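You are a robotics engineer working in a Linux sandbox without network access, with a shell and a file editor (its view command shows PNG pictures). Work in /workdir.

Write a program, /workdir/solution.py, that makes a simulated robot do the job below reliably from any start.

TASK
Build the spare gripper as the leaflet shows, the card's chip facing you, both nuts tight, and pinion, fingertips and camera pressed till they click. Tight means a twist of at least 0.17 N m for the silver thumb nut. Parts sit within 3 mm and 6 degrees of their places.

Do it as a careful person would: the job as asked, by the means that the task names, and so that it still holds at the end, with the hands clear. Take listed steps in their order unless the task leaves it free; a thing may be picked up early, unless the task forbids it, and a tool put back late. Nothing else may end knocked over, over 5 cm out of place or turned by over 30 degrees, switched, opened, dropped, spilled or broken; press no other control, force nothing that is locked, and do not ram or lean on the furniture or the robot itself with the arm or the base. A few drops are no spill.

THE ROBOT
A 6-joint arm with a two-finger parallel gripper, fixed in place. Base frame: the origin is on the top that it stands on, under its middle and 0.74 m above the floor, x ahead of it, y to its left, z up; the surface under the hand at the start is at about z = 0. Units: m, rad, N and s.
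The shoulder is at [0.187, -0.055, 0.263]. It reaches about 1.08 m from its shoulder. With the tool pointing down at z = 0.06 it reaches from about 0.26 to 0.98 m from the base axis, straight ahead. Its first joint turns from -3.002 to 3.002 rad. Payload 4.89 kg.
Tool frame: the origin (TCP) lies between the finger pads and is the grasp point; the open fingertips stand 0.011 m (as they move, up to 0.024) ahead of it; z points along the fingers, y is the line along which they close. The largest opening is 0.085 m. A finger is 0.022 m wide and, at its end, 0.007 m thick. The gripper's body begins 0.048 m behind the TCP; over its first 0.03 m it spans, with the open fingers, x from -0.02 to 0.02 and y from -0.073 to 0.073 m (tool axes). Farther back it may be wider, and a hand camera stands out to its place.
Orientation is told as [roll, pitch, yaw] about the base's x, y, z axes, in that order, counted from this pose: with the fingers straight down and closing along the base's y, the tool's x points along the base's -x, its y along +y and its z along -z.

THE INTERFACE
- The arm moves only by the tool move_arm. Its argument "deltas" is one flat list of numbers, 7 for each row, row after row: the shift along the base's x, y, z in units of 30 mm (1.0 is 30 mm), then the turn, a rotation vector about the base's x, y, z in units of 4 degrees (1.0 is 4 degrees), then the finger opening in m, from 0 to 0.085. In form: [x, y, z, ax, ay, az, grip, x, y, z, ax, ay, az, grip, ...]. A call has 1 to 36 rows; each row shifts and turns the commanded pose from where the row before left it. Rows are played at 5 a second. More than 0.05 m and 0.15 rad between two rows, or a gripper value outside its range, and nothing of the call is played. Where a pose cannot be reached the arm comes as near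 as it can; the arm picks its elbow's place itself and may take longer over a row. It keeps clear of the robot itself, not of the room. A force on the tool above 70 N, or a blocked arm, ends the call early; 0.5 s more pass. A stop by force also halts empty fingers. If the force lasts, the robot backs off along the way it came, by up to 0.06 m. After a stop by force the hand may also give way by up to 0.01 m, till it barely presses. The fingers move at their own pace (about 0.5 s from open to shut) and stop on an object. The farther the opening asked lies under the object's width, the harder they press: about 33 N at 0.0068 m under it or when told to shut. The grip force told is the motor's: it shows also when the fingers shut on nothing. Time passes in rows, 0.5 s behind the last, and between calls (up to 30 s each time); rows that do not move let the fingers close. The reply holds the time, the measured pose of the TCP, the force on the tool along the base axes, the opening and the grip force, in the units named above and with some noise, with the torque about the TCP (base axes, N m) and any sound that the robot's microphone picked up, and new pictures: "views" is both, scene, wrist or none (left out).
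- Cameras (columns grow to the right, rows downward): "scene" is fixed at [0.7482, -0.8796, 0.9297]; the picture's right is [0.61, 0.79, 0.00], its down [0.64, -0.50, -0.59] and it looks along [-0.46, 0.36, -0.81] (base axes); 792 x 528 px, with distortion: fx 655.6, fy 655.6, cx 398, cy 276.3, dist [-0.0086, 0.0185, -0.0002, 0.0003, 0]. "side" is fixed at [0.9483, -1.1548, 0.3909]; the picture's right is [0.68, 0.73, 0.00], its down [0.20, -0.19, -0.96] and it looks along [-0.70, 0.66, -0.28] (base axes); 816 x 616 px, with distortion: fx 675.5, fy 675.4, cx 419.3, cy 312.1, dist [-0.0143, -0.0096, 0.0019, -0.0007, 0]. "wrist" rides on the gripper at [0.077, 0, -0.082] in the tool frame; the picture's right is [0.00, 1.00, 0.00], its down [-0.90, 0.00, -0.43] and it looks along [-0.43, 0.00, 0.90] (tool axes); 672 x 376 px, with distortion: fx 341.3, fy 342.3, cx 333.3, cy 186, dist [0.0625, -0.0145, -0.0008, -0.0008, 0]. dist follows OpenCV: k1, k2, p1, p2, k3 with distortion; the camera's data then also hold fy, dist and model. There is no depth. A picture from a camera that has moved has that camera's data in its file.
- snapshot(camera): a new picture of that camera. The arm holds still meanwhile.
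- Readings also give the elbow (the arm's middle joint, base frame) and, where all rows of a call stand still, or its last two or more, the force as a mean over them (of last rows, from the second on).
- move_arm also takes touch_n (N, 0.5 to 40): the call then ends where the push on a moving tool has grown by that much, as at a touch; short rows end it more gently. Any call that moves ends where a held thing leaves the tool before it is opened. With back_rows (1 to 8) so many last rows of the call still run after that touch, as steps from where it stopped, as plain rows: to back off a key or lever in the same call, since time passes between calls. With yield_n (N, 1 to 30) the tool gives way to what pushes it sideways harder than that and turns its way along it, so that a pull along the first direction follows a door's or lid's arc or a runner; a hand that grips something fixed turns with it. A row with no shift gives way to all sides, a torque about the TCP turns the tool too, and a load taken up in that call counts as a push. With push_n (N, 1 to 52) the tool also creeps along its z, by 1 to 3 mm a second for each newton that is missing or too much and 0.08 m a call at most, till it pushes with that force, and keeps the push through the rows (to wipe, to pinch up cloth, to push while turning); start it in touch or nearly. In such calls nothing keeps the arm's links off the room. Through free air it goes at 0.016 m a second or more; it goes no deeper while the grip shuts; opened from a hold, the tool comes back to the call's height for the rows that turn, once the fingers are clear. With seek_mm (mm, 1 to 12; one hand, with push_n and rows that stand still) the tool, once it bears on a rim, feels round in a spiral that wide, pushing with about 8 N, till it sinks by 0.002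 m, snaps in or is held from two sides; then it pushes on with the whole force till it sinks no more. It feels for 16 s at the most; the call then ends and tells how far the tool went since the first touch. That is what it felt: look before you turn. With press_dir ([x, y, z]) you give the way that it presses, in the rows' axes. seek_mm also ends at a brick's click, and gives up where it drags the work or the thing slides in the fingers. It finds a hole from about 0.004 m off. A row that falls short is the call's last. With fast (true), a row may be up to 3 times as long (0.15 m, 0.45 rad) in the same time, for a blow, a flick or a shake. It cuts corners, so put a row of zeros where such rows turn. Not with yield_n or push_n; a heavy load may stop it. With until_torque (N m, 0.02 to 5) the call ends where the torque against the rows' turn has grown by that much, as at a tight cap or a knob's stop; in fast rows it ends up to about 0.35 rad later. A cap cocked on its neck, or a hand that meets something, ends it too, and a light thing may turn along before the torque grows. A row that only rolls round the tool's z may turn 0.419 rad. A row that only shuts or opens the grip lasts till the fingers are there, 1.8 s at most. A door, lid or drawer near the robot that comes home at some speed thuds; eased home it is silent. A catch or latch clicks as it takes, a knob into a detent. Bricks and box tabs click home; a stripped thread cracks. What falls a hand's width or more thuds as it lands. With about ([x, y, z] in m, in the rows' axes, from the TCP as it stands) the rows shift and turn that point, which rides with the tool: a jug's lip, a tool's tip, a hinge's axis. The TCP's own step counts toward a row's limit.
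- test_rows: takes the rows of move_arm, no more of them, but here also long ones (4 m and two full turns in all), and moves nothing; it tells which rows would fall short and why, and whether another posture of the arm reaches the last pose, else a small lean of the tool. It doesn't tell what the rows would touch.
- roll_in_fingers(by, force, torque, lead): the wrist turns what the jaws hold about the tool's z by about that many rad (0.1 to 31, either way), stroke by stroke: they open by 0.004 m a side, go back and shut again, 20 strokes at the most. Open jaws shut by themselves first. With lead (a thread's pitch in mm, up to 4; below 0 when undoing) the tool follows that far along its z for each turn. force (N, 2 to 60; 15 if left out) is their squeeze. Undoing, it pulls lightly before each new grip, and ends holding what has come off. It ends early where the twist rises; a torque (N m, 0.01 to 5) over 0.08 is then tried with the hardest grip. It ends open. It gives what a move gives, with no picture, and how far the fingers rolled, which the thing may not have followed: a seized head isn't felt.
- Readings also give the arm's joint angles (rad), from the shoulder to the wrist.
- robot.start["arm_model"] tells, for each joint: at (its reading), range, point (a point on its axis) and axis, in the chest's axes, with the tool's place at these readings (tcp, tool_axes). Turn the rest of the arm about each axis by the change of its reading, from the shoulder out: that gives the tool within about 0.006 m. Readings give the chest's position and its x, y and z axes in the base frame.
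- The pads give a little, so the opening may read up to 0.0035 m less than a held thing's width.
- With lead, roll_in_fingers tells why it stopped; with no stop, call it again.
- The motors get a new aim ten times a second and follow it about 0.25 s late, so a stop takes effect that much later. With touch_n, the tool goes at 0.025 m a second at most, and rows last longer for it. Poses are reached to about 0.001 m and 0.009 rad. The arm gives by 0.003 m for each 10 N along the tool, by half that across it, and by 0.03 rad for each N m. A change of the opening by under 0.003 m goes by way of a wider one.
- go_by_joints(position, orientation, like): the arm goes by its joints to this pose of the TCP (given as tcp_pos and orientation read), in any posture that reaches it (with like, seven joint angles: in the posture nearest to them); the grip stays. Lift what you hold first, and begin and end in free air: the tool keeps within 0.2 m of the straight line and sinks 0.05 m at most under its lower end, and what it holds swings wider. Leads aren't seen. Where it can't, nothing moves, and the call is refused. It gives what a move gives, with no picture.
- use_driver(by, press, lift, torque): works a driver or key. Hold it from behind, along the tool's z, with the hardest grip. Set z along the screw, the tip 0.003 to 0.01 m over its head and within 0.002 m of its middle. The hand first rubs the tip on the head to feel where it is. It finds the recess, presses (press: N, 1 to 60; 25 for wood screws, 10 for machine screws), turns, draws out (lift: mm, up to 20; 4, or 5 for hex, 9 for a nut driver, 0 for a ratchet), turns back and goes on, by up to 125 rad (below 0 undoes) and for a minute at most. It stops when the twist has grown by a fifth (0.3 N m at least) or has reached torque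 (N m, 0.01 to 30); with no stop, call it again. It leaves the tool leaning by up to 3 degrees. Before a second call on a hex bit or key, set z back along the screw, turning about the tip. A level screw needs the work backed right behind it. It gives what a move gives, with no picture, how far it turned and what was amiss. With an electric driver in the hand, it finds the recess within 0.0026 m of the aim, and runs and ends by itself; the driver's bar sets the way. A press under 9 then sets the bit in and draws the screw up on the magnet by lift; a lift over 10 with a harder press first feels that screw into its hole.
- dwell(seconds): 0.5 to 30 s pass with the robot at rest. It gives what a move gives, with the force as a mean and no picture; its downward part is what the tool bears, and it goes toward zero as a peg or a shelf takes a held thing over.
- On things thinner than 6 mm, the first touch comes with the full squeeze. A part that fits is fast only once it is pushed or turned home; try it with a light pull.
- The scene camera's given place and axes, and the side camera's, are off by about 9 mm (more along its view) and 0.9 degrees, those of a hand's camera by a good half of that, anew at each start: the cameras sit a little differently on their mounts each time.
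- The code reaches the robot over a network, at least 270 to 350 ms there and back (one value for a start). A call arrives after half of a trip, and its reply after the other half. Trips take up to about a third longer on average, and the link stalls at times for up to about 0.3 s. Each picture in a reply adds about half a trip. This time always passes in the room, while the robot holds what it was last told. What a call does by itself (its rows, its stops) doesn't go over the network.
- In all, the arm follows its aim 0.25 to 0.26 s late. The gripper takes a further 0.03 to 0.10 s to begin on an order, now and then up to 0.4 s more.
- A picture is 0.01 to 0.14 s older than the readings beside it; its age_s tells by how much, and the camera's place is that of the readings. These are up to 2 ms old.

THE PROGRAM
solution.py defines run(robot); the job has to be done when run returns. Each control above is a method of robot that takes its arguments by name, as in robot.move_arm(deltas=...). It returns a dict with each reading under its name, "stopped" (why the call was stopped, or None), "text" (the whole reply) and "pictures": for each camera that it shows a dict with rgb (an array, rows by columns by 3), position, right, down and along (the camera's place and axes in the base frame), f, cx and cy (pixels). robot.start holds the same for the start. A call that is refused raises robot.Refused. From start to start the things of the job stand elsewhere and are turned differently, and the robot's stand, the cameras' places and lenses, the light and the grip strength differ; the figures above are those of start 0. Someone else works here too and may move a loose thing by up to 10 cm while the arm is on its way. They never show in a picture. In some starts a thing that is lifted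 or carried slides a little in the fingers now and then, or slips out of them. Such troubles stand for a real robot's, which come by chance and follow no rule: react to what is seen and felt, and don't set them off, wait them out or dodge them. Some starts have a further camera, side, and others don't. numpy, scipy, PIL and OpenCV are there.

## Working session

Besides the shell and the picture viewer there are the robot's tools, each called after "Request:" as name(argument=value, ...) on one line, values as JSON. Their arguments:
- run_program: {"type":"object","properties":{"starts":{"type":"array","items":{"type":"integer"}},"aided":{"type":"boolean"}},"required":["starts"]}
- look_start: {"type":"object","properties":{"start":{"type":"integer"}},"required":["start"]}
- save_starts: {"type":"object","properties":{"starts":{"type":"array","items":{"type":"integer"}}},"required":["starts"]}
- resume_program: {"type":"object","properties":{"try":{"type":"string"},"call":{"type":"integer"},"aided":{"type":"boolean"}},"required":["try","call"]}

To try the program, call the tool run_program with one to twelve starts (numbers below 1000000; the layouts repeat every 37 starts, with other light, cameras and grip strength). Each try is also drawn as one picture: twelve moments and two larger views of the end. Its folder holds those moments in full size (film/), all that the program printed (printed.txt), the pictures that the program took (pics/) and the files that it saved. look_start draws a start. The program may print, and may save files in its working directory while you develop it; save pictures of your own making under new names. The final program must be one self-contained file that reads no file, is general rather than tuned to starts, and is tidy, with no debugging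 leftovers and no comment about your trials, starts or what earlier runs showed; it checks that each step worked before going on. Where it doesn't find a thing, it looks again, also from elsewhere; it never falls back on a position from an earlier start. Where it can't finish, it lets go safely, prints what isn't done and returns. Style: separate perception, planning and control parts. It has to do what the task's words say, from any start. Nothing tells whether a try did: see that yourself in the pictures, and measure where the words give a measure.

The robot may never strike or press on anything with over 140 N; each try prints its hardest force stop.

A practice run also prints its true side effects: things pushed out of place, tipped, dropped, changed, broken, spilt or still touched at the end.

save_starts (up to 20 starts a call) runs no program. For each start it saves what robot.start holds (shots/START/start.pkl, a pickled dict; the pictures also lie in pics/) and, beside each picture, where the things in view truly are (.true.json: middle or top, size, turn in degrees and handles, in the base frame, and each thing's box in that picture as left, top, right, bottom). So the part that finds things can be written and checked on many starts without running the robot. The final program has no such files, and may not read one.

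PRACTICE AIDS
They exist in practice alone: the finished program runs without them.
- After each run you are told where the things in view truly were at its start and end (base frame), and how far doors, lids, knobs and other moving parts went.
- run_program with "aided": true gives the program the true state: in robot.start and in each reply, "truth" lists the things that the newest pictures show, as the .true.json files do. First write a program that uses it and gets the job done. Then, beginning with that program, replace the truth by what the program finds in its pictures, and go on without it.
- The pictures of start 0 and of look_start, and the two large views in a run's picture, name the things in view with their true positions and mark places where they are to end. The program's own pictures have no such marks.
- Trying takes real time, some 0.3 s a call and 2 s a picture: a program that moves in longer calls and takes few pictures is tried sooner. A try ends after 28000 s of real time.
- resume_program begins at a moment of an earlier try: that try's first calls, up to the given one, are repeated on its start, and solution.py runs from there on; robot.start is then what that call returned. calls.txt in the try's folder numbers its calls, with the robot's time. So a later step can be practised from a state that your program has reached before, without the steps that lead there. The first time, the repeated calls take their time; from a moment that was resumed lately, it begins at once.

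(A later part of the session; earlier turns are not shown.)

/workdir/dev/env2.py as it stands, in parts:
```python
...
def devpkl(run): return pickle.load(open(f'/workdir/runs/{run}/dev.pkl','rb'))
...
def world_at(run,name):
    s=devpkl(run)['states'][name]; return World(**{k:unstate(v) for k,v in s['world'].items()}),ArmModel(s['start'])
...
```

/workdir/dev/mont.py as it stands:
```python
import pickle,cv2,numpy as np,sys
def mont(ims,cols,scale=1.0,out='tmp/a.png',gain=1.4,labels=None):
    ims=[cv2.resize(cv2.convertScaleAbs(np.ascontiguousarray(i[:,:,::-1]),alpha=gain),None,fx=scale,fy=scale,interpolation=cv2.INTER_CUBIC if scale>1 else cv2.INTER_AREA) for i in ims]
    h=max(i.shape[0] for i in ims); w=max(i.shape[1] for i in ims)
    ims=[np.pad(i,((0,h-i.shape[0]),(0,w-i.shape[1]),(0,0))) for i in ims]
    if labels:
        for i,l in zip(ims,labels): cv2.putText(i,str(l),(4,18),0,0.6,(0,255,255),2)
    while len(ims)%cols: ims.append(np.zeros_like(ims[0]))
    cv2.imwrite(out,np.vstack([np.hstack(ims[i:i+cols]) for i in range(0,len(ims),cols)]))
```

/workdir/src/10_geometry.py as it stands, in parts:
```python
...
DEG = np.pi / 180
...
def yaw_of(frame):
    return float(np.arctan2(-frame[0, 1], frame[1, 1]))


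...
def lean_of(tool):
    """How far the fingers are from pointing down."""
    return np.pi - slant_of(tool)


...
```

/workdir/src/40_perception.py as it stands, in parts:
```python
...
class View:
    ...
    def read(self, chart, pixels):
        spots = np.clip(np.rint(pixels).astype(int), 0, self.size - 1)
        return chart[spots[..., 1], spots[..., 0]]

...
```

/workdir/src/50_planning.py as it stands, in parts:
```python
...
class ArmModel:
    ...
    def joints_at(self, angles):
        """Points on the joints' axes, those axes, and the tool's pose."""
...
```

```bash
cd /workdir; python3 dev/steps.py '021_start7' '021_start17' 021_start29
```

```text
== 021_start7
   29 survey [269.1 -490.3] 1.21 21 [cove0.92 hold0.78 card0.27 brac0.68 fing0.83 fing0.79 moto0.78 pini0.65 spac0.93 spac0.92 end 0.95 end 0.93 came0.70 fing0.77 fing0.75 rack0.79 rack0.64 thum0.74 thum0.73 roll0.80 roll0.75 leaf0.41]
30 motor w25 y-60 l0 s.67.81.81 >y-75 t8.8 p-0.1 P-0.8/.64
54 pinion w24 y-75 l0 s.55.00
   56 LOST [416.6 -696.3 4.4]
   69 examine pinion [374.3 -649.8 4.4] [-0.00 -0.00 1.0] [[[374.9 -650.3 4.4] [-0.00 -0.00 1.0] 0.50]]
70 pinion w24 y-30 l0 s.61.57.50 >y-75 t8.7 p8.6
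   87 > the tool went since the first touch: [0.0012, 0.0027, -0.0072] heard: snap stopped in row 5: it sank and bears again, or is held from two sides; the commanded pose is now the measured one
 S1.0 P0.2/.50!
91 lspacer w14 y-75 l0 s.89.90.89 >y-90
   99 > stopped in row 18: the held thing left the tool; the commanded pose is now the measured one
   99 LOST [343.9 -631.8 41.3]
   112 examine spacer [402.7 -718.2 5.7] [-0.00 0.00 1.0] [[[402.6 -717.9 5.7] [-0.00 0.00 1.0] 0.86]]
113 lspacer w14 y-75 l0 s.87.86.84 >y-90 t5.1 p0.1 P0.1/.87
140 rspacer w14 y-75 l10 s.88.88.88 >y-90 t31.0 p0.1 P0.7/.87
161 broller w16 y-45 l0 s.88.86.68 >y-45 t-0.3 p-0.3 P0.5/.75
180 froller w16 y-120 l10 s.82.81.75 >y-45 t0.2 p0.2 P0.2/.79
201 lstop w14 y-30 l0 s.96.90.95 >y-90 t10.3 p-0.2 P-0.1/.92
226 rstop w14 y-105 l0 s.96.96.97 >y-90 t9.8 p-0.0 P-0.1/.89
250 lrack w12 y-2 l10 s.79.74.57 >y0 sl[],0.00 t0.0 p0.0 h-0.2 P-0.5/.79
268 rrack w12 y4 l30 s.53.50
   272 LOST [186.2 -763.1 15.3]
   281 examine rack [188.3 -764.2 17.2] [0.00 1.0 0.00] [[[188.2 -763.7 17.2] [-0.00 1.0 0.00] 0.60]]
   282 real time 976.29 cpu 208.84 rss 436
== 021_start17
   29 survey [269.6 -490.0] 0.31 21 [cove0.93 hold0.76 card0.24 brac0.69 fing0.84 fing0.78 moto0.78 pini0.71 spac0.92 spac0.91 end 0.95 end 0.95 came0.70 fing0.77 fing0.72 rack0.80 rack0.72 thum0.82 thum0.79 roll0.82 roll0.76 leaf0.71]
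30 motor w25 y-75 l0 s.71.78.80 >y-90 t0.1 p0.0 P0.8/.68
52 pinion w24 y-75 l0 s.68.61.46 >y-75 t5.9 p-0.1 P-0.6/.60!
72 lspacer w14 y-75 l0 s.89.89.89 >y-90 t-0.1 p-0.1 P0.2/.82
91 rspacer w14 y-90 l0 s.90.88.88 >y-90 t-0.1 p-0.1 P0.2/.82
108 broller w16 y-90 l0 s.82.69.62 >y-45 t9.9 p0.2 P0.0/.82
130 froller w16 y-90 l10 s.72.74.59 >y-45 t0.8 p-0.2 P-0.6/.83
154 lstop w14 y-45 l0 s.95.95.97 >y-90 t0.2 p0.2 P-0.4/.93
176 rstop w14 y-15 l0 s.94.82.82 >y-90 t-0.0 p-0.0 P-0.1/.88
196 lrack w12 y-11 l0 s.78.79.64 >y0 sl[],0.00 t-0.1 p-0.2 h0.1 P-0.1/.80
214 rrack w12 y171 l0 s.91.92.84 >y0 sl[],0.00 t3.0 p0.1 h0.1 P-0.2/.89
239 cover w56 y-64 l0 s.89.97.96 >y-90 t-0.2 p-0.3 P0.2/.92
257 lnut w24 y-60 l0 s.70.81.86 >y-75 t-0.4 p-0.4 n5.1 n2.8 n3.0T n3.0T n2.7T P1.5/.72!
286 rnut w24 y-60 l0 s.73.85.84 >y-75 t-0.3 p-0.3 n1.8 n-0.9 n-0.3T P1.8/.80!
350 bracket w28 y2 l31 s.84.73
   353 > out of reach, approached as far as the arm can: row 4 (row 4: the arm would meet the robot's body; short by 0.004 m and 0.0 rad)
   354 > out of reach, approached as far as the arm can: row 1 (row 1: the arm would meet the robot's body; short by 0.029 m and 0.0 rad)
   355 > out of reach, approached as far as the arm can: row 1 (row 1: the arm would meet the robot's body; short by 0.029 m and 0.0 rad)
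   356 > out of reach, approached as far as the arm can: row 1 (row 1: the arm would meet the robot's body; short by 0.029 m and 0.0 rad)
   357 > out of reach, approached as far as the arm can: row 1 (row 1: the arm would meet the robot's body; short by 0.029 m and 0.0 rad)
.75
   360 LOST [164.9 -191.4 44.3]
   368 in holder bracket 0.62
407 bracket w28 y2 l31 s.82.78
   412 > out of reach, approached as far as the arm can: row 4 (row 4: the arm would meet the robot's body; short by 0.004 m and 0.0 rad)
   413 > out of reach, approached as far as the arm can: row 1 (row 1: the arm would meet the robot's body; short by 0.029 m and 0.0 rad)
   414 > out of reach, approached as far as the arm can: row 1 (row 1: the arm would meet the robot's body; short by 0.03 m and 0.0 rad)
   415 > out of reach, approached as far as the arm can: row 1 (row 1: the arm would meet the robot's body; short by 0.029 m and 0.0 rad)
   416 > out of reach, approached as far as the arm can: row 1 (row 1: the arm would meet the robot's body; short by 0.03 m and 0.0 rad)
.79
   419 LOST [165.0 -191.8 44.3]
   428 in holder bracket 0.60
467 bracket w28 y2 l31 s.82.74.83
   475 > out of reach, approached as far as the arm can: row 4 (row 4: the arm would meet the robot's body; short by 0.003 m and 0.0 rad)
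   476 > out of reach, approached as far as the arm can: row 4 (row 4: the arm would meet the robot's body; short by 0.004 m and 0.0 rad)
   479 > out of reach, approached as far as the arm can: row 4 (row 4: the arm would meet the robot's body; short by 0.004 m and 0.0 rad)
   480 real time 1598.88 cpu 249.29 rss 438
== 021_start29
   29 SECOND ROUND [cove hold card brac spac spac end  end  rack rack roll roll]
   43 survey [270.5 -489.8] -17.18 12 [cove0.47 hold0.42 card0.06 brac0.35 spac0.51 spac0.59 end 0.69 end 0.44 rack0.40 rack0.38 roll0.56 roll0.34 leaf0.39]
   53 examine motor [411.4 -593.1 18.2] [-0.00 -0.00 1.0] [[[412.9 -591.4 18.1] [-0.00 0.00 1.0] 0.74]]
54 motor w25 y-75 l0 s.74.81.82 >y-76 t-0.0 p-0.0 P1.0/.72
   90 examine pinion [432.9 -683.1 11.5] [-1.0 -0.00 0.00] [[[437.3 -688.1 4.4] [-0.00 -0.00 1.0] 0.51]]
91 pinion w24 y-75 l0 s.65.58.46
   99 SLID [-7.1 0.00 5.7] [0.00 -2.2 0.00] 0.66
 >y-76 t1.9 p1.7
   106 > the tool went since the first touch: [-0.0036, 0.0057, -0.0097] stopped in row 5: it sank and bears again, or is held from two sides; the commanded pose is now the measured one
 S-8.0 H-8.2 P4.3/.30 P-2.4/.33x3
   158 real time 681.02 cpu 184.75 rss 597
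```

```bash
cd /workdir && python3 dev/steps.py '021_start14' '021_start18' 021_start12
```

```text
== 021_start14
   29 survey [269.9 -490.6] 0.23 21 [cove0.92 hold0.80 card0.18 brac0.73 fing0.83 fing0.78 moto0.80 pini0.74 spac0.96 spac0.95 end 0.95 end 0.95 came0.70 fing0.81 fing0.80 rack0.88 rack0.86 thum0.86 thum0.76 roll0.87 roll0.81 leaf0.60]
30 motor w25 y-75 l0 s.81.82.82 >y-75 t2.0 p2.0
   49 > the tool went since the first touch: [-0.0006, 0.001, 0.0003] stopped in row 5: it sank and bears again, or is held from two sides; the commanded pose is now the measured one
 S2.1
   50 by sight -0.39 0.77
 P-0.4/.65
54 pinion w24 y-75 l0 s.70.56.47 >y-75 t0.2 p0.0 P-1.0/.63!
76 lspacer w14 y-75 l0 s.90.88.91 >y-90 t14.6 p-0.1 P0.7/.81
99 rspacer w14 y-75 l10 s.90.91.88 >y-90 t-0.3 p-0.3 P-1.0/.85
122 broller w16 y-75 l0 s.79.72.60 >y-45 t-0.1 p-0.2 P-0.3/.78
144 froller w16 y-75 l20 s.75.78.74 >y-120 t9.6 p0.2 P-0.4/.87
164 lstop w14 y-45 l0 s.97.97.98 >y-90 t0.1 p0.1 P-0.1/.94
187 rstop w14 y-30 l0 s.95.93.95 >y-75 t9.5 p-0.1 P-1.0/.89
209 lrack w12 y1 l0 s.74.78.62
   215 SLID [-3.5 0.00 3.5] [-7.5 0.00 0.00] 0.86
 >y0 sl[],0.00 t-0.9 p-1.0 h0.3 P-0.1/.84
233 rrack w12 y-168 l0 s.94.92.81 >y0
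   244 SLID [-0.63 0.00 3.2] [-1.5 0.00 0.00] 0.77
 >y0 sl[],0.00 t-0.3 p-0.3 h0.2 P-0.3/.90
260 cover w56 y-87 l0 s.95.97.95 >y-90 t0.1 p0.0 P0.2/.92
280 lnut w24 y-60 l0 s.76.83.86 >y-75 t-0.1 p-0.2 n3.8 n0.6 n0.1T P1.1/.74!
310 rnut w24 y-60 l0 s.79.83.86 >y-75 t-0.1 p-0.1 n1.5 n-1.0 n-1.4T P1.2/.83!
352 bracket w28 y-7 l21 s.76.78.72 >y0 t17.9 p17.8
   369 > the tool went since the first touch: [0.0068, 0.0027, -0.0463] stopped in row 5: it sank and bears again, or is held from two sides; the commanded pose is now the measured one
 S-28.3 P3.1/.35 P3.1/.15x3
   385 in holder bracket 0.09
   395 examine bracket [207.6 -493.3 12.2] [-1.00 -0.00 0.07] []
   401 examine bracket [340.5 -489.9 36.3] [0.00 0.00 1.0] []
   443 examine bracket [214.7 -504.6 12.2] [-1.00 -0.00 0.07] []
   447 > the forearm leant on something, up to 65 N stopped in row 18: the arm was blocked (forearm on something outside); the commanded pose is now the measured one
   447 HINDERED stopped in row 18: the arm was blocked (forearm on something outside); the commanded pose is now the measured one [3.0 -673.3 165.8]
   449 > the forearm leant on something, up to 10 N
 P6.3/.17x3
   460 in holder bracket 0.10
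   470 examine bracket [208.5 -488.1 12.2] [-1.00 -0.00 0.07] []
   506 > the forearm leant on something, up to 40 N stopped in row 23: the arm was blocked; the commanded pose is now the measured one
   506 HINDERED stopped in row 23: the arm was blocked; the commanded pose is now the measured one [5.0 -704.5 224.9]
 P3.1/.15x3
   519 in holder bracket 0.09
   529 examine bracket [203.0 -487.1 6.7] [-0.00 -1.00 0.08] []
   535 examine bracket [340.6 -489.6 36.3] [0.00 0.00 1.0] []
   549 examine bracket [277.3 -378.0 12.2] [-1.00 -0.00 0.07] []
   579 > the forearm leant on something, up to 36 N stopped in row 23: the arm was blocked; the commanded pose is now the measured one
   579 HINDERED stopped in row 23: the arm was blocked; the commanded pose is now the measured one [-7.2 -706.2 224.9]
   581 > the forearm leant on something, up to 15 N
 P3.5/.15x3
   592 in holder bracket 0.10
   602 examine bracket [208.3 -487.8 12.2] [-1.00 0.00 0.07] []
   609 examine bracket [203.1 -487.1 6.7] [0.00 -1.00 0.08] []
   652 examine bracket [213.6 -499.4 12.2] [-1.00 -0.00 0.07] []
   656 > the forearm leant on something, up to 39 N stopped in row 18: the arm was blocked; the commanded pose is now the measured one
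   656 HINDERED stopped in row 18: the arm was blocked; the commanded pose is now the measured one [0.70 -672.1 166.4]
   657 > the forearm leant on something, up to 9 N
   657 real time 2745.49 cpu 747.67 rss 514
== 021_start18
   29 survey [270.0 -489.6] 1.30 21 [cove0.90 hold0.74 card0.13 brac0.75 fing0.79 fing0.68 moto0.74 pini0.76 spac0.92 spac0.91 end 0.89 end 0.87 came0.65 fing0.72 fing0.72 rack0.76 rack0.68 thum0.75 thum0.72 roll0.83 roll0.73 leaf0.59]
30 motor w25 y-75 l0 s.68.72.75 >y-75 t-0.1 p-0.1 P1.2/.59
52 pinion w24 y-90 l0 s.70-- >y-75 t7.1 p0.0 P-0.0/.64!
74 lspacer w14 y-75 l0 s.89.87.84 >y-90 t-0.1 p-0.1 P0.1/.76
95 rspacer w14 y-75 l0 s.90.89.83 >y-90 t17.4 p-0.1 P0.1/.81
113 broller w16 y-75 l0 s.75.76.58 >y-45 t9.5 p0.2 P0.6/.75
133 froller w16 y-75 l20 s.76.78.66 >y-30 t-0.3 p-0.4 P-0.7/.84
153 lstop w14 y-45 l0 s.93.89.90 >y-90
   161 > stopped in row 23: the held thing left the tool; the commanded pose is now the measured one
   161 LOST [298.9 -536.3 103.9]
   171 examine end stop [355.5 -507.4 6.6] [-0.00 0.00 1.0] [[[355.2 -507.8 6.6] [-0.00 -0.00 1.0] 0.86]]
172 lstop w14 y-30 l0 s.92.86.84 >y-90
   183 > stopped in row 16: the held thing left the tool; the commanded pose is now the measured one
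   183 LOST [322.2 -308.8 82.5]
   196 examine end stop [367.7 -270.8 6.6] [-0.00 0.00 1.0] [[[367.7 -270.9 6.6] [-0.00 -0.00 1.0] 0.88]]
197 lstop w14 y-15 l0 s.93.85.78 >y-90 t-0.2 p-0.2 P-0.6/.90
220 rstop w14 y-15 l0 s.89.92- >y-75 t-0.2 p-0.2 P0.5/.90
240 lrack w12 y-17 l0 s.69.72.54 >y0 sl[],0.00 t0.5 p0.2 h-0.4 P0.7/.76
262 rrack w12 y-175 l0 s.64.79.68 >y0
   272 SLID [-1.2 0.00 3.5] [-2.6 0.00 -0.00] 0.77
 >y0 sl[],0.00 t0.3 p0.1 h-0.3 P0.8/.78
287 cover w56 y-69 l0 s.86.97.96 >y-90 t0.0 p-0.1 P0.2/.89
312 lnut w24 y-60 l0 s.69.81.85 >y-75 t-0.4 p-0.4 n3.0 n0.8 n1.5T P1.6/.69!
339 rnut w24 y-60 l0 s.73.84.85 >y-75 t-0.1 p-0.1 n3.4 n2.3 n1.6T P1.1/.73!
395 bracket w28 y4 l28 s.74.74.69 >y0 t-0.6 p-0.7 P0.3/.77
420 card w36 y-175 l1 s.60.72.76 >y-180 t13.7 p0.1 P-1.7/.60
443 lfinger w20 y-112 l0 s.68.72.77 >y-90 sl[],0.00 t0.1 p-0.0 h0.3 P1.1/.67
462 rfinger w20 y50 l0 s.85.89.82 >y-90 sl[],0.00 t-0.3 p-0.3 h0.2 P0.0/.72
483 lfingert w16 y-14 l0 s.81.77.80 >y0 sl[-0.32],-0.32 t0.9 p0.7 h0.1 P-0.2/.80!
504 rfingert w16 y7 l0 s.82.79.80 >y0 sl[0.88],0.88 t0.7 p0.5 h0.3 P0.4/.79!
530 camera w23 y-66 l10 s.90.83.81 >y-90 t1.1 p1.0 P0.5/.78! sl[0.24],0.24 sl[0.45],0.45
   559 inspect [moto-1.00 pini-1.00 spac-1.00 spac-1.00 roll0.67 roll0.64 end 0.83 end 0.80 rack0.43 rack0.24 cove0.77 thum0.67 thum0.73 brac0.79 card0.62 fing0.80 fing0.74 fing0.64 fing0.55 came0.58]
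   560 real time 2043.93 cpu 289.27 rss 433
== 021_start12
   29 survey [270.1 -490.3] 0.38 21 [cove0.91 hold0.79 card0.03 brac0.94 fing0.87 fing0.80 moto0.75 pini0.66 spac0.95 spac0.94 end 0.94 end 0.92 came0.73 fing0.72 fing0.72 rack0.85 rack0.81 thum0.83 thum0.79 roll0.87 roll0.79 leaf0.56]
30 motor w25 y-75 l0 s.70.77.82 >y-90 t-0.1 p-0.2 P-0.4/.75
50 pinion w24 y-75 l0 s.70.55.49 >y-75 t0.1 p-0.0 P1.4/.48!
69 lspacer w14 y-75 l0 s.91.84.86 >y-90 t0.0 p-0.1 P-1.1/.79
88 rspacer w14 y-75 l0 s.90.86.88 >y-90 t-0.0 p-0.1 P0.5/.86
110 broller w16 y-75 l0 s.76.74.62 >y-45 t-0.0 p-0.0 P-1.0/.88
131 froller w16 y-90 l0 s.79.72.62 >y-45 t-0.3 p-0.3 P-0.0/.83
153 lstop w14 y-45 l0 s.97.95.97 >y-90 t8.6 p-0.8 P-0.5/.92
176 rstop w14 y-60 l0 s.97.00
   178 LOST [417.5 -272.0 6.6]
   191 examine end stop [418.2 -208.7 6.6] [-0.00 0.00 1.0] [[[418.1 -208.9 6.6] [-0.00 0.00 1.0] 0.91]]
192 rstop w14 y-45 l0 s.96.96.95 >y-75 t0.1 p-0.0 P-0.4/.85
212 lrack w12 y-159 l0 s.93.90.81 >y-180 sl[],0.00 t2.5 p-0.2 h-0.1 P0.4/.91
233 rrack w12 y-175 l0 s.83.91.72 >y0 sl[],0.00 t-0.1 p-0.1 h-0.2 P0.3/.88
253 cover w56 y-84 l0 s.97.98.96 >y-90 t0.1 p-0.1 P0.1/.92
272 lnut w24 y-45 l0 s.74.85.86 >y-75 t-0.3 p-0.4 n2.7 n-0.1 n0.8T P1.3/.77!
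295 rnut w24 y-60 l0 s.75.82.86 >y-75 t-0.4 p-0.4 n1.8 n-0.2 n-0.5T P1.4/.82!
321 bracket w28 y-22 l4 s.84.83.83 >y0 t-0.3 p-0.4 P-0.6/.77
341 card w36 y-23 l16 s.30.61.74 >y0 t13.9 p-0.2 P3.3/.80 P0.3/.72x3
372 lfinger w20 y-90 l0 s.74.75.80 >y-90 sl[],0.00 t0.0 p-0.1 h0.7 P-0.1/.73
395 rfinger w20 y64 l0 s.87.87.83 >y-90 sl[],0.00 t0.3 p0.1 h-0.2 P1.8/.82
419 lfingert w16 y-144 l0 s.86.91.87 >y0 sl[0.78],0.78 t0.6 p0.4 h-0.1 P1.4/.87!
444 rfingert w16 y30 l0 s.82.87.91 >y0 sl[-0.56],-0.56 t0.7 p0.5 h-0.2 P1.4/.86!
468 camera w23 y-107 l0 s.84.78.77 >y-90 t0.8 p0.8 P1.2/.82! sl[-0.03],-0.03 sl[0.81],0.81
   494 inspect [moto-1.00 pini-1.00 spac-1.00 spac-1.00 roll0.74 roll0.58 end 0.86 end 0.86 rack0.51 rack0.34 cove0.86 thum0.77 thum0.81 brac0.87 card0.66 fing0.82 fing0.81 fing0.72 fing0.69 came0.66]
   495 real time 1876.39 cpu 260.29 rss 434
```

View /workdir/runs/021_start14/film.png

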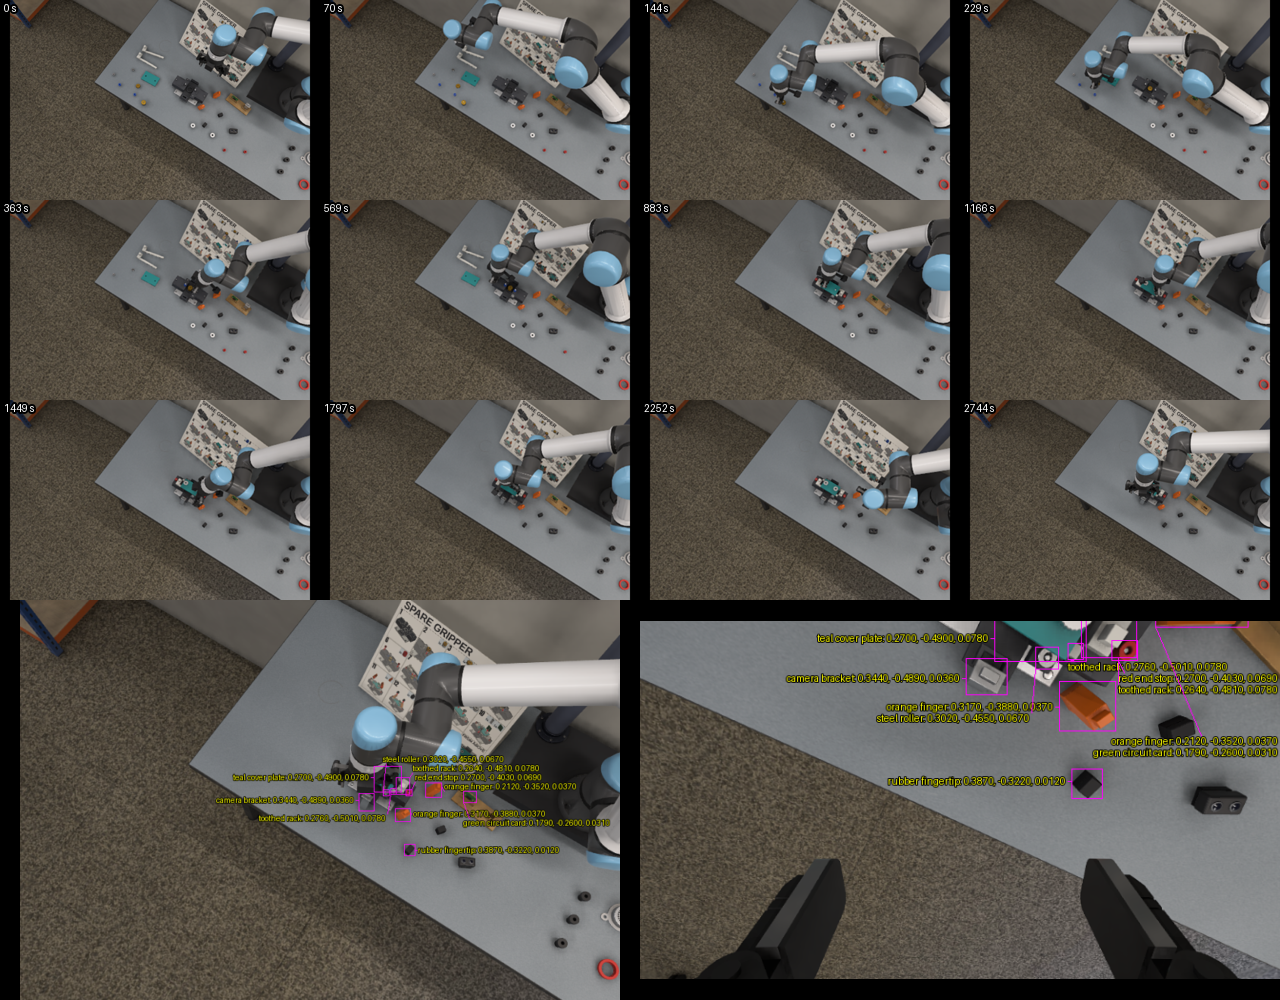

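```bash
cd /workdir && grep -n -A22 '^ 352 ' runs/021_start14/trace.txt | cut -c1-220; cat dev/show.py; ls runs/021_start14 runs/021_start14/film
```

```text
143: 352 bracket pick [187.7 -186.6 44.3] w 27.50 yaw -7.47 lean 21.13 0.80 0.48
144- 353   sight [0.32 0.08 -0.02] 0.76
145- 354   sight [-0.62 0.07 0.01] 0.78
146- 357   sight [-0.83 -0.26 0.02] 0.72
147- 358   closed 27.70 [0.16 0.12 0.69]
148- 361   put goal [0.00 0.00 1.0] yaw 0.01 lean 17.98 0.47
149- 367   touch 17.91 [0.10 0.10 0.20] False
150- 368   push 17.80 [-1.5 1.2 7.6] False
151- 369      > the tool went since the first touch: [0.0068, 0.0027, -0.0463] stopped in row 5: it sank and bears again, or is held from two sides; the commanded pose is now the measured one
152- 369   seek -28.29 [0.45 0.49 6.0] False stopped in row 5: it sank and bears again, or is held from two sides; the commanded pose is now the measured one
153- 372   placed [-0.35 1.3 3.1] 0.35 1 False
154- 378   placed [-1.3 -0.49 3.1] 0.15 3 False
155- 385   in holder bracket 0.09
156- 395   examine bracket [207.6 -493.3 12.2] [-1.00 -0.00 0.07] []
157- 401   examine bracket [340.5 -489.9 36.3] [0.00 0.00 1.0] []
158- 443   examine bracket [214.7 -504.6 12.2] [-1.00 -0.00 0.07] []
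159- 447      > the forearm leant on something, up to 65 N stopped in row 18: the arm was blocked (forearm on something outside); the commanded pose is now the measured one
160- 447 HINDERED stopped in row 18: the arm was blocked (forearm on something outside); the commanded pose is now the measured one [3.0 -673.3 165.8]
161- 449      > the forearm leant on something, up to 10 N
162- 453   placed [-0.71 -0.57 6.3] 0.17 3 False
163- 460   in holder bracket 0.10
164- 470   examine bracket [208.5 -488.1 12.2] [-1.00 -0.00 0.07] []
165- 506      > the forearm leant on something, up to 40 N stopped in row 23: the arm was blocked; the commanded pose is now the measured one
"""show.py RUN LO HI [scale] [crop] [cols]: kept views with the believed pose drawn"""
exec(open('/workdir/dev/env2.py').read())
a=sys.argv[1:]; scale=float(a[3]) if len(a)>3 else 3; crop=int(a[4]) if len(a)>4 else 30; cols=int(a[5]) if len(a)>5 else 6
ims=[];lab=[]
for v in kept(a[0],None,int(a[1]),int(a[2])):
    if crop:
        t=v.things[0]; uv=v.pixels_of(t.corners); lo=np.clip(uv.min(0)-crop,0,v.size-20); hi=np.clip(uv.max(0)+crop,20,v.size)
        im=draw(v,v.things[:1],scale,gain=1.0,gamma=0.6,others=v.others)[int(lo[1]*scale):int(hi[1]*scale),int(lo[0]*scale):int(hi[0]*scale)]
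    else: im=draw(v,v.things,scale,gain=1.0,gamma=0.7,others=v.others or None)
    ims.append(im); lab.append(f"{v.call} {v.tag[:5]} {support(v.things[0],[v],v.others):.2f}")
mont(ims,cols,1.0,out='/workdir/tmp/a.png',gain=1.1,labels=lab)
runs/021_start14:
calls.txt
dev.pkl
film
film.png
pics
printed.txt
solution.py
trace.txt

runs/021_start14/film:
00_0s.png
01_70s.png
02_144s.png
03_229s.png
04_363s.png
05_569s.png
06_883s.png
07_1166s.png
08_1449s.png
09_1797s.png
10_2252s.png
11_2744s.png
```

```bash
cd /workdir && export OMP_NUM_THREADS=1 OPENBLAS_NUM_THREADS=1 && python3 dev/show.py 021_start14 353 372 1.5 0 2 && cp tmp/a.png tmp/a1.png && python3 - <<'EOF'
import cv2,numpy as np
ims=[cv2.imread(f'/workdir/shots/{s}/pics/000_scene.png') for s in (14,7,0,29)]
ims=[cv2.resize(i,(792,528)) for i in ims]
cv2.imwrite('/workdir/tmp/b.png',np.vstack([np.hstack(ims[:2]),np.hstack(ims[2:])]))
EOF
```

```text
(no output)
```

View /workdir/tmp/a1.png

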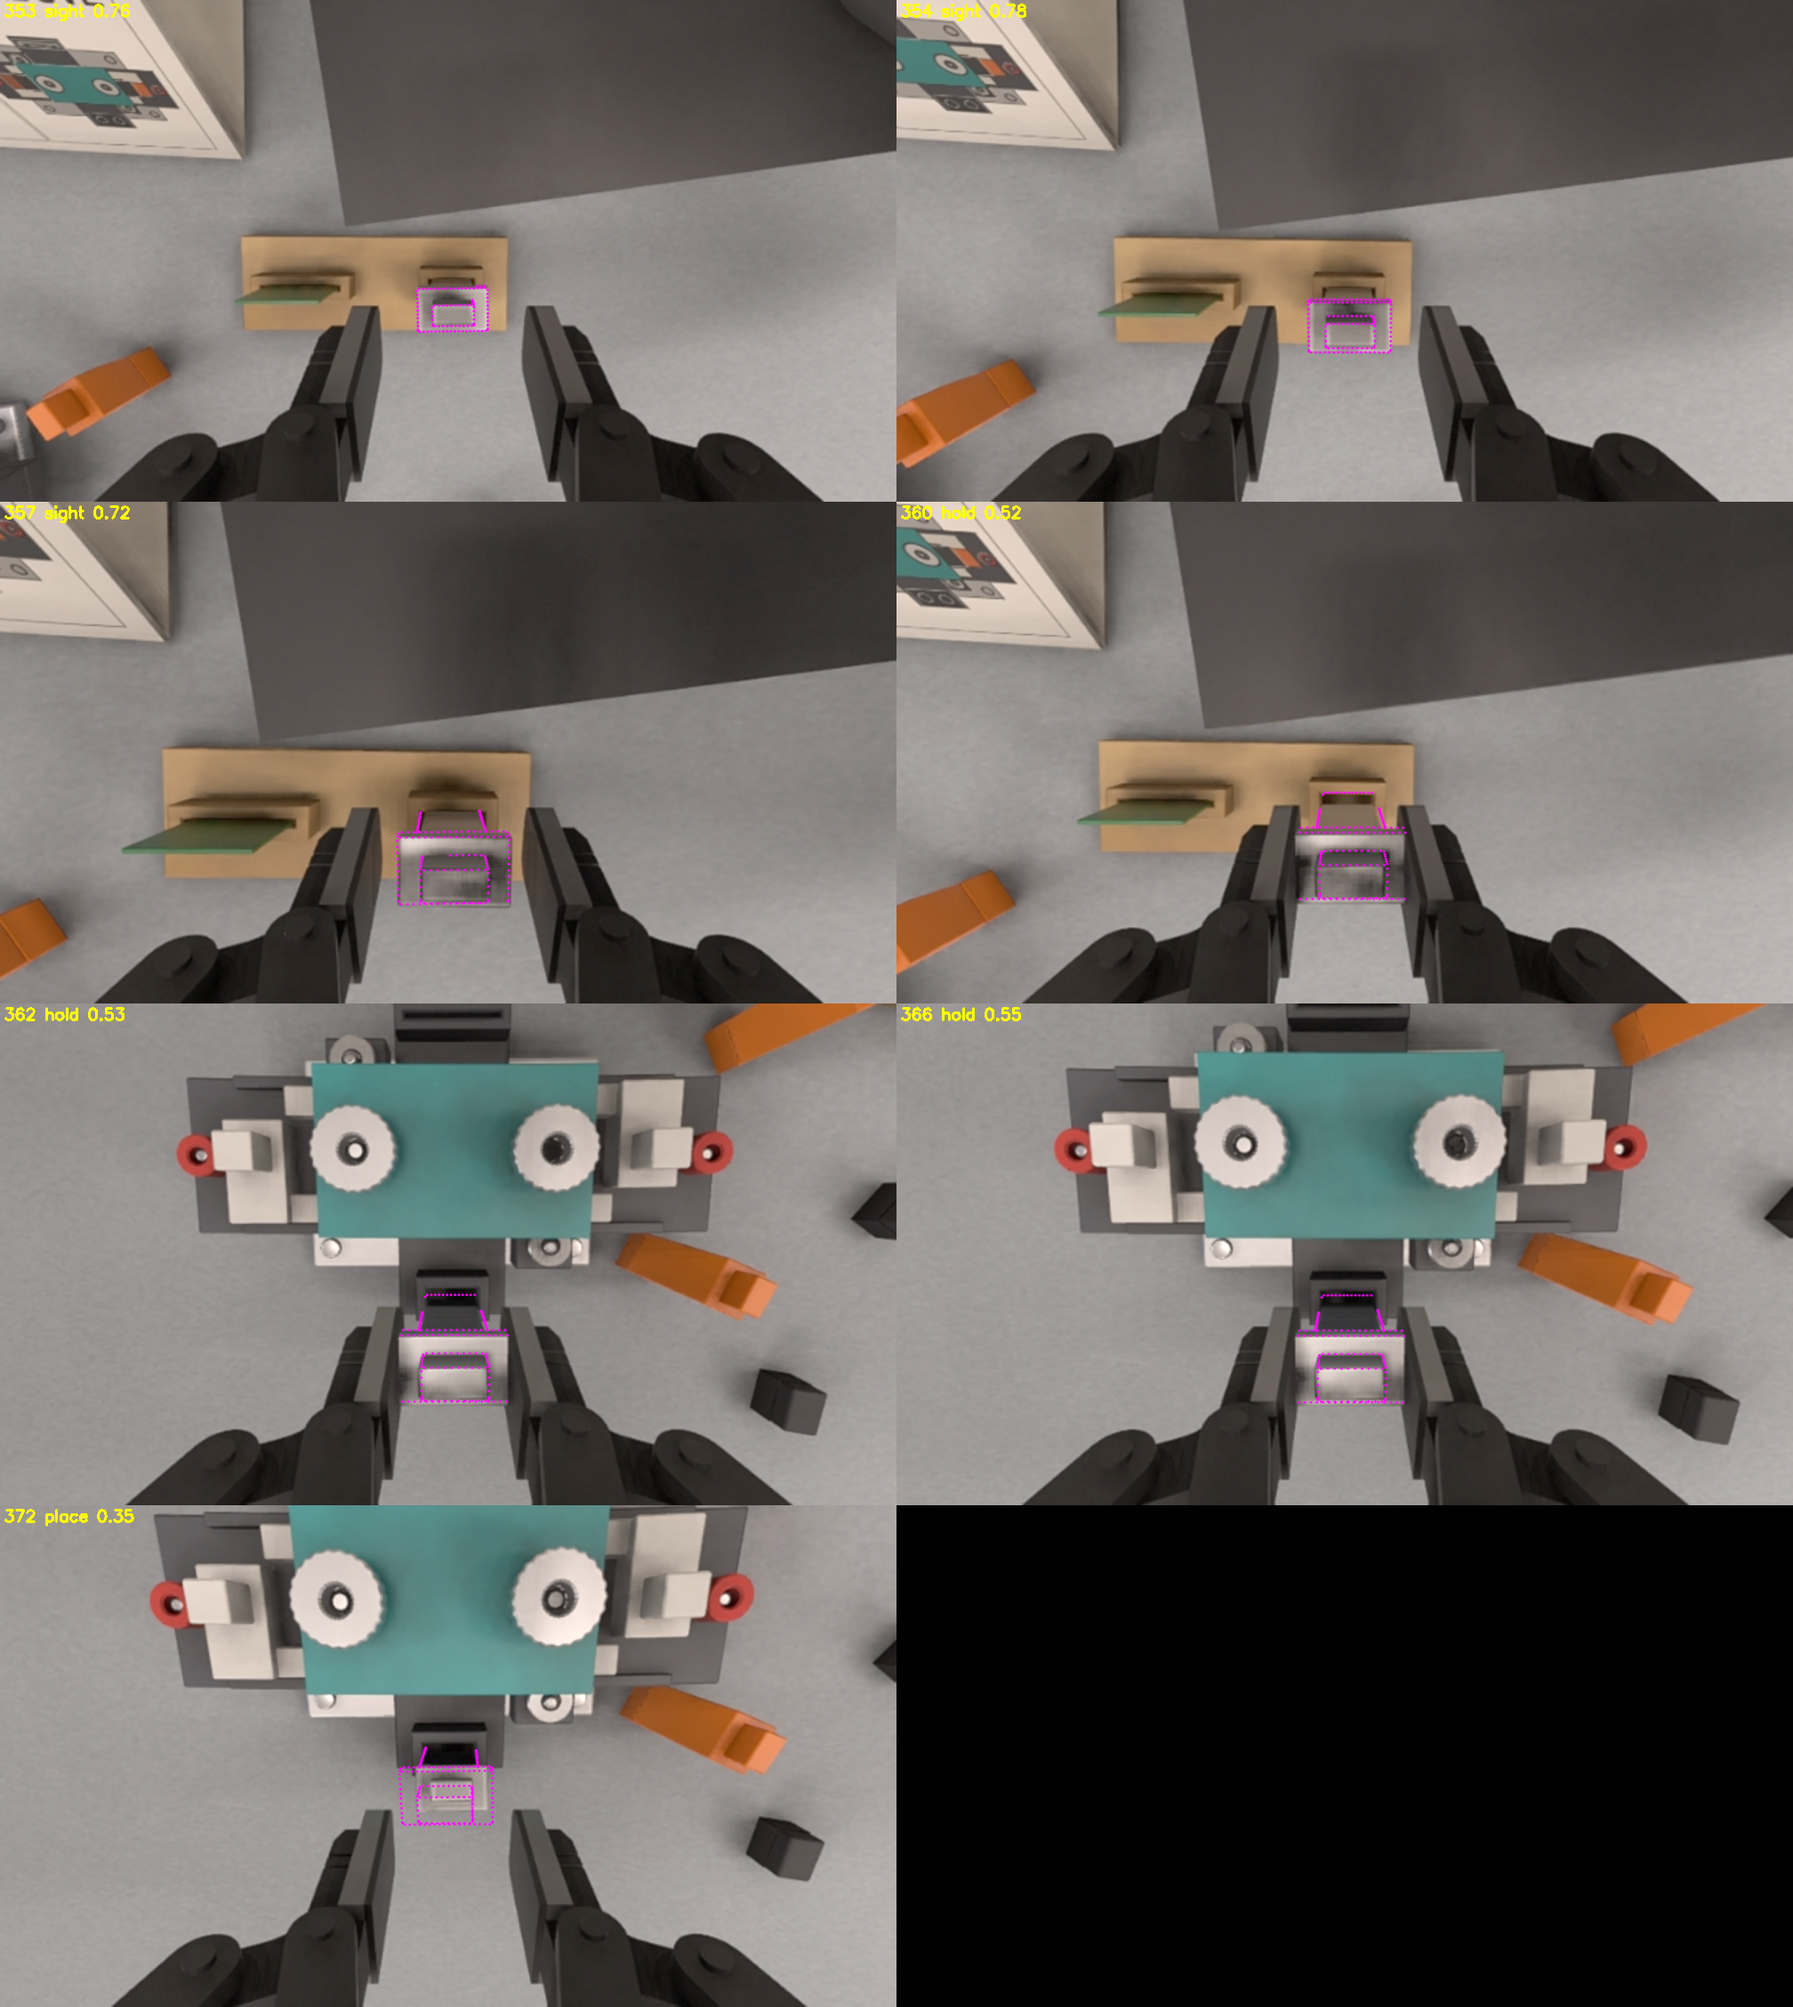

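View /workdir/tmp/b.png

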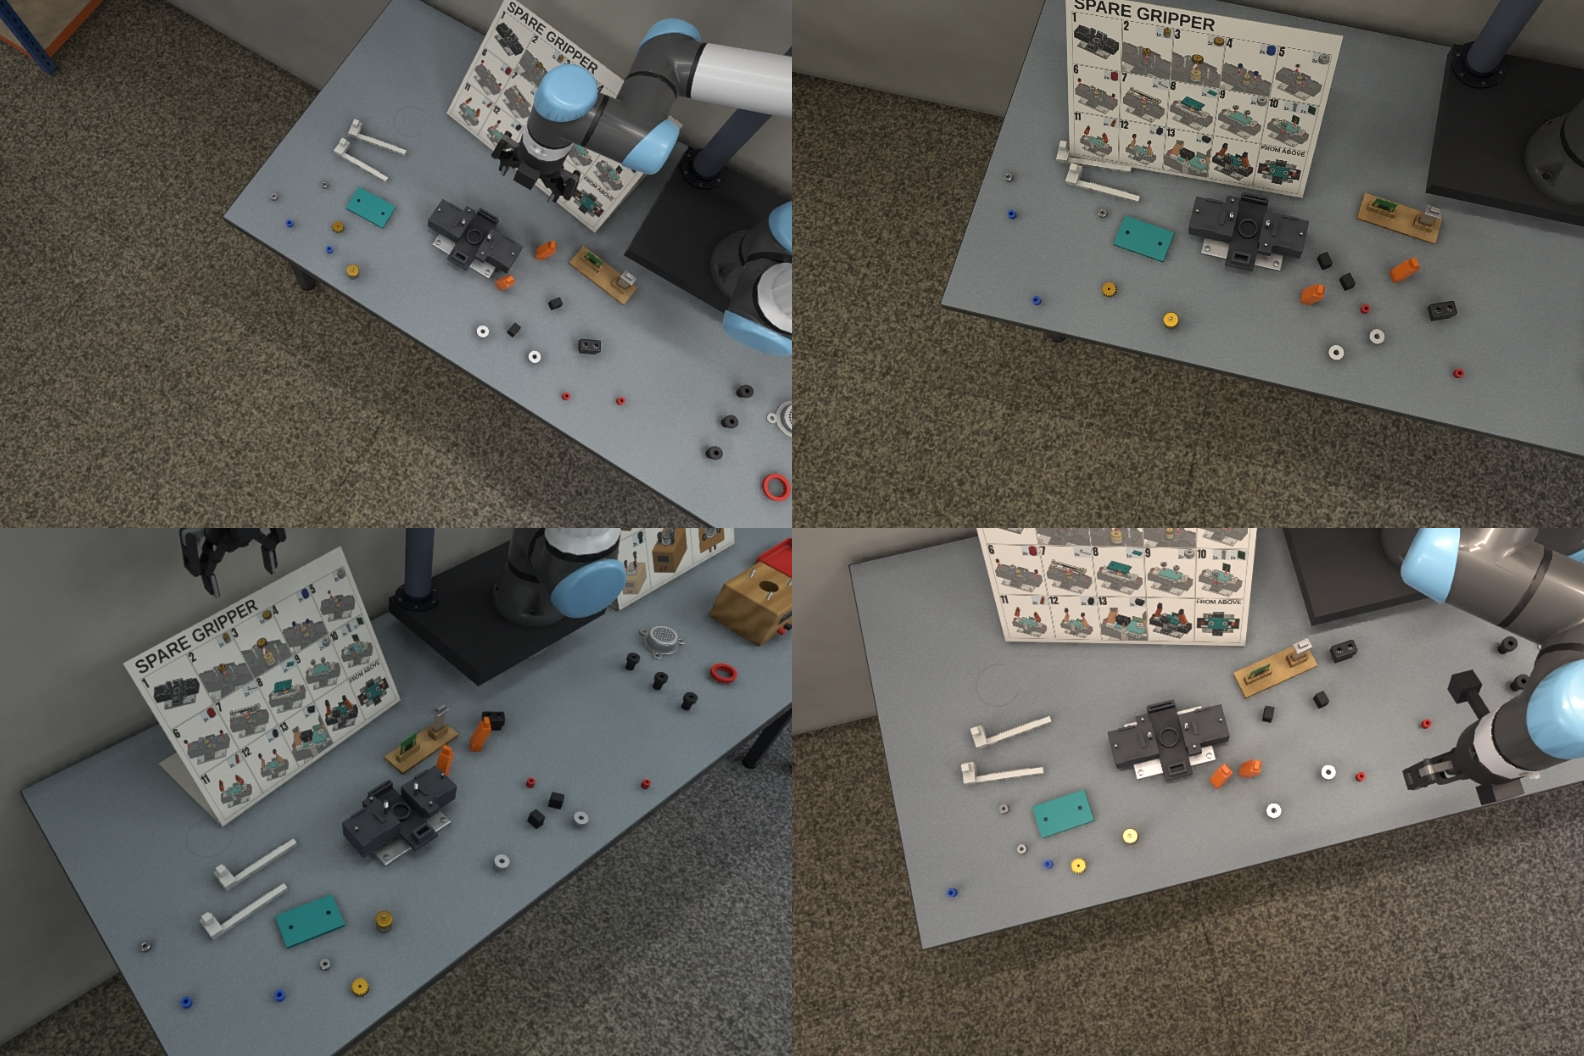

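```bash
cd /workdir && export OMP_NUM_THREADS=1 OPENBLAS_NUM_THREADS=1 && cat > tmp/i2.py <<'EOF'
exec(open('dev/env2.py').read())
run='021_start14'; d=devpkl(run); w,model=world_at(run,'bracket')
print('leaflet',w.scenery[0].frame[:3,3]*1000,yaw_of(w.scenery[0].frame)/DEG)
for c,r in d['replies']:
    if 'leant' in r['text']:
        a=np.array(r['joint angles']); a=np.delete(a,2)
        p,ax,t=model.joints_at(a); print(c,r['elbow'],'\n',p[2:]*1000, yaw_of(t)/DEG,lean_of(t)/DEG)
run='021_start17'; d=devpkl(run); w,model=world_at(run,'bracket')
for c,r in d['replies']:
    if 349<c<356 or 466<c<480:
        a=np.array(r['joint angles']); a=np.delete(a,2)
        p,ax,t=model.joints_at(a); print(c,np.array(r['tcp_pos'])*1000,a/DEG,p[3:].ravel()*1000, round(yaw_of(t)/DEG),round(lean_of(t)/DEG))
print(model.points*1000, model.limits/DEG)
EOF
python3 tmp/i2.py; grep -n -B3 -A12 '^ 268 ' runs/021_start7/trace.txt | cut -c1-200; sed -n 345,356p runs/021_start17/calls.txt | cut -c1-200; head -5 runs/021_start29/trace.txt
```

```text
leaflet [  71.6 -491.8    0. ] -10.004599766543228
447 [-0.0201, -0.2411, 0.6029] 
 [[ -20.8 -244.1  601.6]
 [-139.  -570.5  419.5]
 [ -19.6 -613.7  419.5]
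 [ -29.5 -692.4  302.4]] 28.49897468784901 15.561852506179674
449 [0.1017, -0.1434, 0.6601] 
 [[ 101.9 -141.6  661.7]
 [ 171.9 -426.8  402. ]
 [ 295.3 -396.5  402. ]
 [ 320.1 -493.7  302.4]] 40.62127340476424 0.5534057689304108
506 [-0.0098, -0.2265, 0.6151] 
 [[ -10.3 -224.6  617.1]
 [-128.9 -567.2  468. ]
 [  -8.9 -608.7  468. ]
 [ -22.  -703.6  364. ]] -2.7622050234134 11.216404771300738
579 [-0.0164, -0.2252, 0.6138] 
 [[ -14.7 -227.2  614.5]
 [-138.7 -569.6  469.4]
 [ -19.2 -612.9  469.4]
 [ -34.  -706.4  364.4]] -0.7285244451319013 11.024923078000052
581 [0.1011, -0.1416, 0.6643] 
 [[ 103.1 -142.1  661.4]
 [ 175.2 -427.2  402.3]
 [ 298.4 -396.1  402.3]
 [ 322.6 -493.1  302.3]] 40.39225973896892 0.18459131523388334
656 [-0.0212, -0.2411, 0.6042] 
 [[ -20.4 -241.4  603.7]
 [-138.8 -566.5  419.5]
 [ -19.5 -610.   419.5]
 [ -30.6 -689.9  303.3]] 27.885593990516632 14.815003674389681
657 [0.1066, -0.1031, 0.6706] 
 [[ 107.1 -105.3  672.2]
 [ 234.7 -443.7  520.9]
 [ 353.6 -398.8  520.9]
 [ 389.1 -491.6  420.2]] 27.672776992979806 0.4842421855233836
351 [ 173.5 -191.2  144.2] [-64.8  -9.7 151.1 128.1 117.7 -63.4] [ 140.  -153.6  375.5  254.9  -99.5  375.5  245.7 -188.9  266.3] 2 30
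352 [ 173.9 -191.1  117.8] [-64.4  -3.  152.7 135.9 118.1 -62.8] [ 142.2 -155.3  348.9  256.7 -100.5  348.9  247.1 -189.4  239.3] 2 31
353 [ 174.  -191.1  115.8] [-64.4  -2.5 152.9 136.5 118.1 -62.8] [ 141.9 -154.7  346.7  256.4  -99.9  346.7  246.7 -188.6  237. ] 2 31
354 [ 174.  -191.1  115.8] [-64.4  -2.5 152.9 136.5 118.1 -62.8] [ 141.9 -154.7  346.7  256.4  -99.9  346.7  246.7 -188.6  237. ] 2 31
355 [ 174.  -191.1  115.8] [-64.4  -2.5 152.9 136.5 118.1 -62.8] [ 141.9 -154.7  346.7  256.4  -99.9  346.7  246.7 -188.6  237. ] 2 31
468 [ 194.  -230.   132.8] [-75.8  -9.8 152.1 139.5 104.5 101.8] [ 107.8 -160.4  371.5  230.9 -129.3  371.5  230.  -227.7  269.9] -177 15
469 [ 175.4 -192.8  144. ] [-67.9  -9.3 149.1 124.3 114.3 -55.9] [ 135.9 -168.2  382.9  253.5 -120.5  382.9  242.5 -202.6  268.4] -9 29
470 [ 173.9 -191.2  134.4] [-64.3  -7.1 151.7 131.  118.2 -62.5] [ 142.  -154.1  365.1  256.4  -99.   365.1  247.  -188.4  255.9] 2 31
471 [ 174.1 -190.4  117.7] [-64.   -3.1 153.1 136.5 118.3 -62.1] [ 142.2 -152.5  347.8  256.3  -96.8  347.8  247.3 -186.5  238.9] 2 31
472 [ 174.2 -190.7   76.7] [-63.4   9.1 154.5 149.2 119.  -60.6] [ 145.8 -155.8  306.5  259.3  -99.   306.4  249.6 -187.8  196.8] 1 32
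473 [ 174.2 -190.7   76.7] [-63.4   9.1 154.5 149.2 119.  -60.6] [ 145.8 -155.8  306.5  259.3  -99.   306.4  249.6 -187.8  196.8] 1 32
474 [ 174.3 -190.7   76.8] [-63.4   9.1 154.5 149.2 119.  -60.6] [ 145.8 -155.8  306.5  259.3  -99.   306.4  249.6 -187.8  196.8] 1 32
475 [ 174.3 -190.6   83.4] [-63.4   7.1 154.3 147.  119.  -60.6] [ 145.7 -155.7  313.1  259.3  -98.9  313.1  249.5 -187.8  203.6] 1 32
476 [ 174.3 -190.6   83.4] [-63.4   7.1 154.3 147.  119.  -60.6] [ 145.7 -155.7  313.1  259.3  -98.9  313.1  249.5 -187.8  203.6] 1 32
479 [ 174.3 -190.6   83.4] [-63.4   7.1 154.3 147.  119.  -60.6] [ 145.7 -155.7  313.1  259.3  -98.9  313.1  249.5 -187.8  203.6] 1 32
[[  60.     0.   262.9]
 [ 197.5   12.   262.9]
 [  61.    69.4  682.3]
 [  92.1 -287.6  523.4]
 [ 218.6 -276.6  523.4]
 [ 227.3 -376.2  423.4]] [[-164.3  164.3]
 [ -89.3  106.3]
 [  14.   158.3]
 [ -60.3  267.3]
 [-164.3  164.3]
 [-169.3  169.3]]
99- 262   push 0.01 [-0.71 2.0 7.1] False
100- 265   slid home -0.22 [-0.14 -0.07 0.65]
101- 267   placed [0.29 -0.22 -0.52] 0.79 1 False
102: 268 right rack pick [186.7 -763.3 15.3] w 11.60 yaw 3.76 lean 30.00 0.48 0.17
103- 269   sight [-0.30 0.06 -0.00] 0.53
104- 270   sight [-0.15 0.10 -0.00] 0.50
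105- 272 LOST [186.2 -763.1 15.3]
106- 281   examine rack [188.3 -764.2 17.2] [0.00 1.0 0.00] [[[188.2 -763.7 17.2] [-0.00 1.0 0.00] 0.60]]
107- 282 real time 976.29 cpu 208.84 rss 436
345 1316.7 s test_rows
346 1317.3 s test_rows
347 1317.9 s test_rows
348 1318.5 s test_rows
349 1319.1 s test_rows
350 1319.8 s test_rows
351 1326.0 s move_arm
352 1329.7 s move_arm
353 1331.9 s move_arm
354 1333.0 s move_arm
355 1334.0 s move_arm
356 1335.1 s move_arm
  12 housing [270.5 -489.7 0.00] -34.58 [0.79 0.75 0.75 0.78 0.74 0.76]
  29 SECOND ROUND [cove hold card brac spac spac end  end  rack rack roll roll]
  43 survey [270.5 -489.8] -17.18 12 [cove0.47 hold0.42 card0.06 brac0.35 spac0.51 spac0.59 end 0.69 end 0.44 rack0.40 rack0.38 roll0.56 roll0.34 leaf0.39]
  53   examine motor [411.4 -593.1 18.2] [-0.00 -0.00 1.0] [[[412.9 -591.4 18.1] [-0.00 0.00 1.0] 0.74]]
  54 motor pick [412.9 -591.4 18.1] w 24.60 yaw -74.88 lean 0.00 0.96 0.50
```

```bash
cd /workdir && export OMP_NUM_THREADS=1 OPENBLAS_NUM_THREADS=1 && python3 dev/show.py 021_start7 268 282 1.2 0 2
```

```text
(no output)
```

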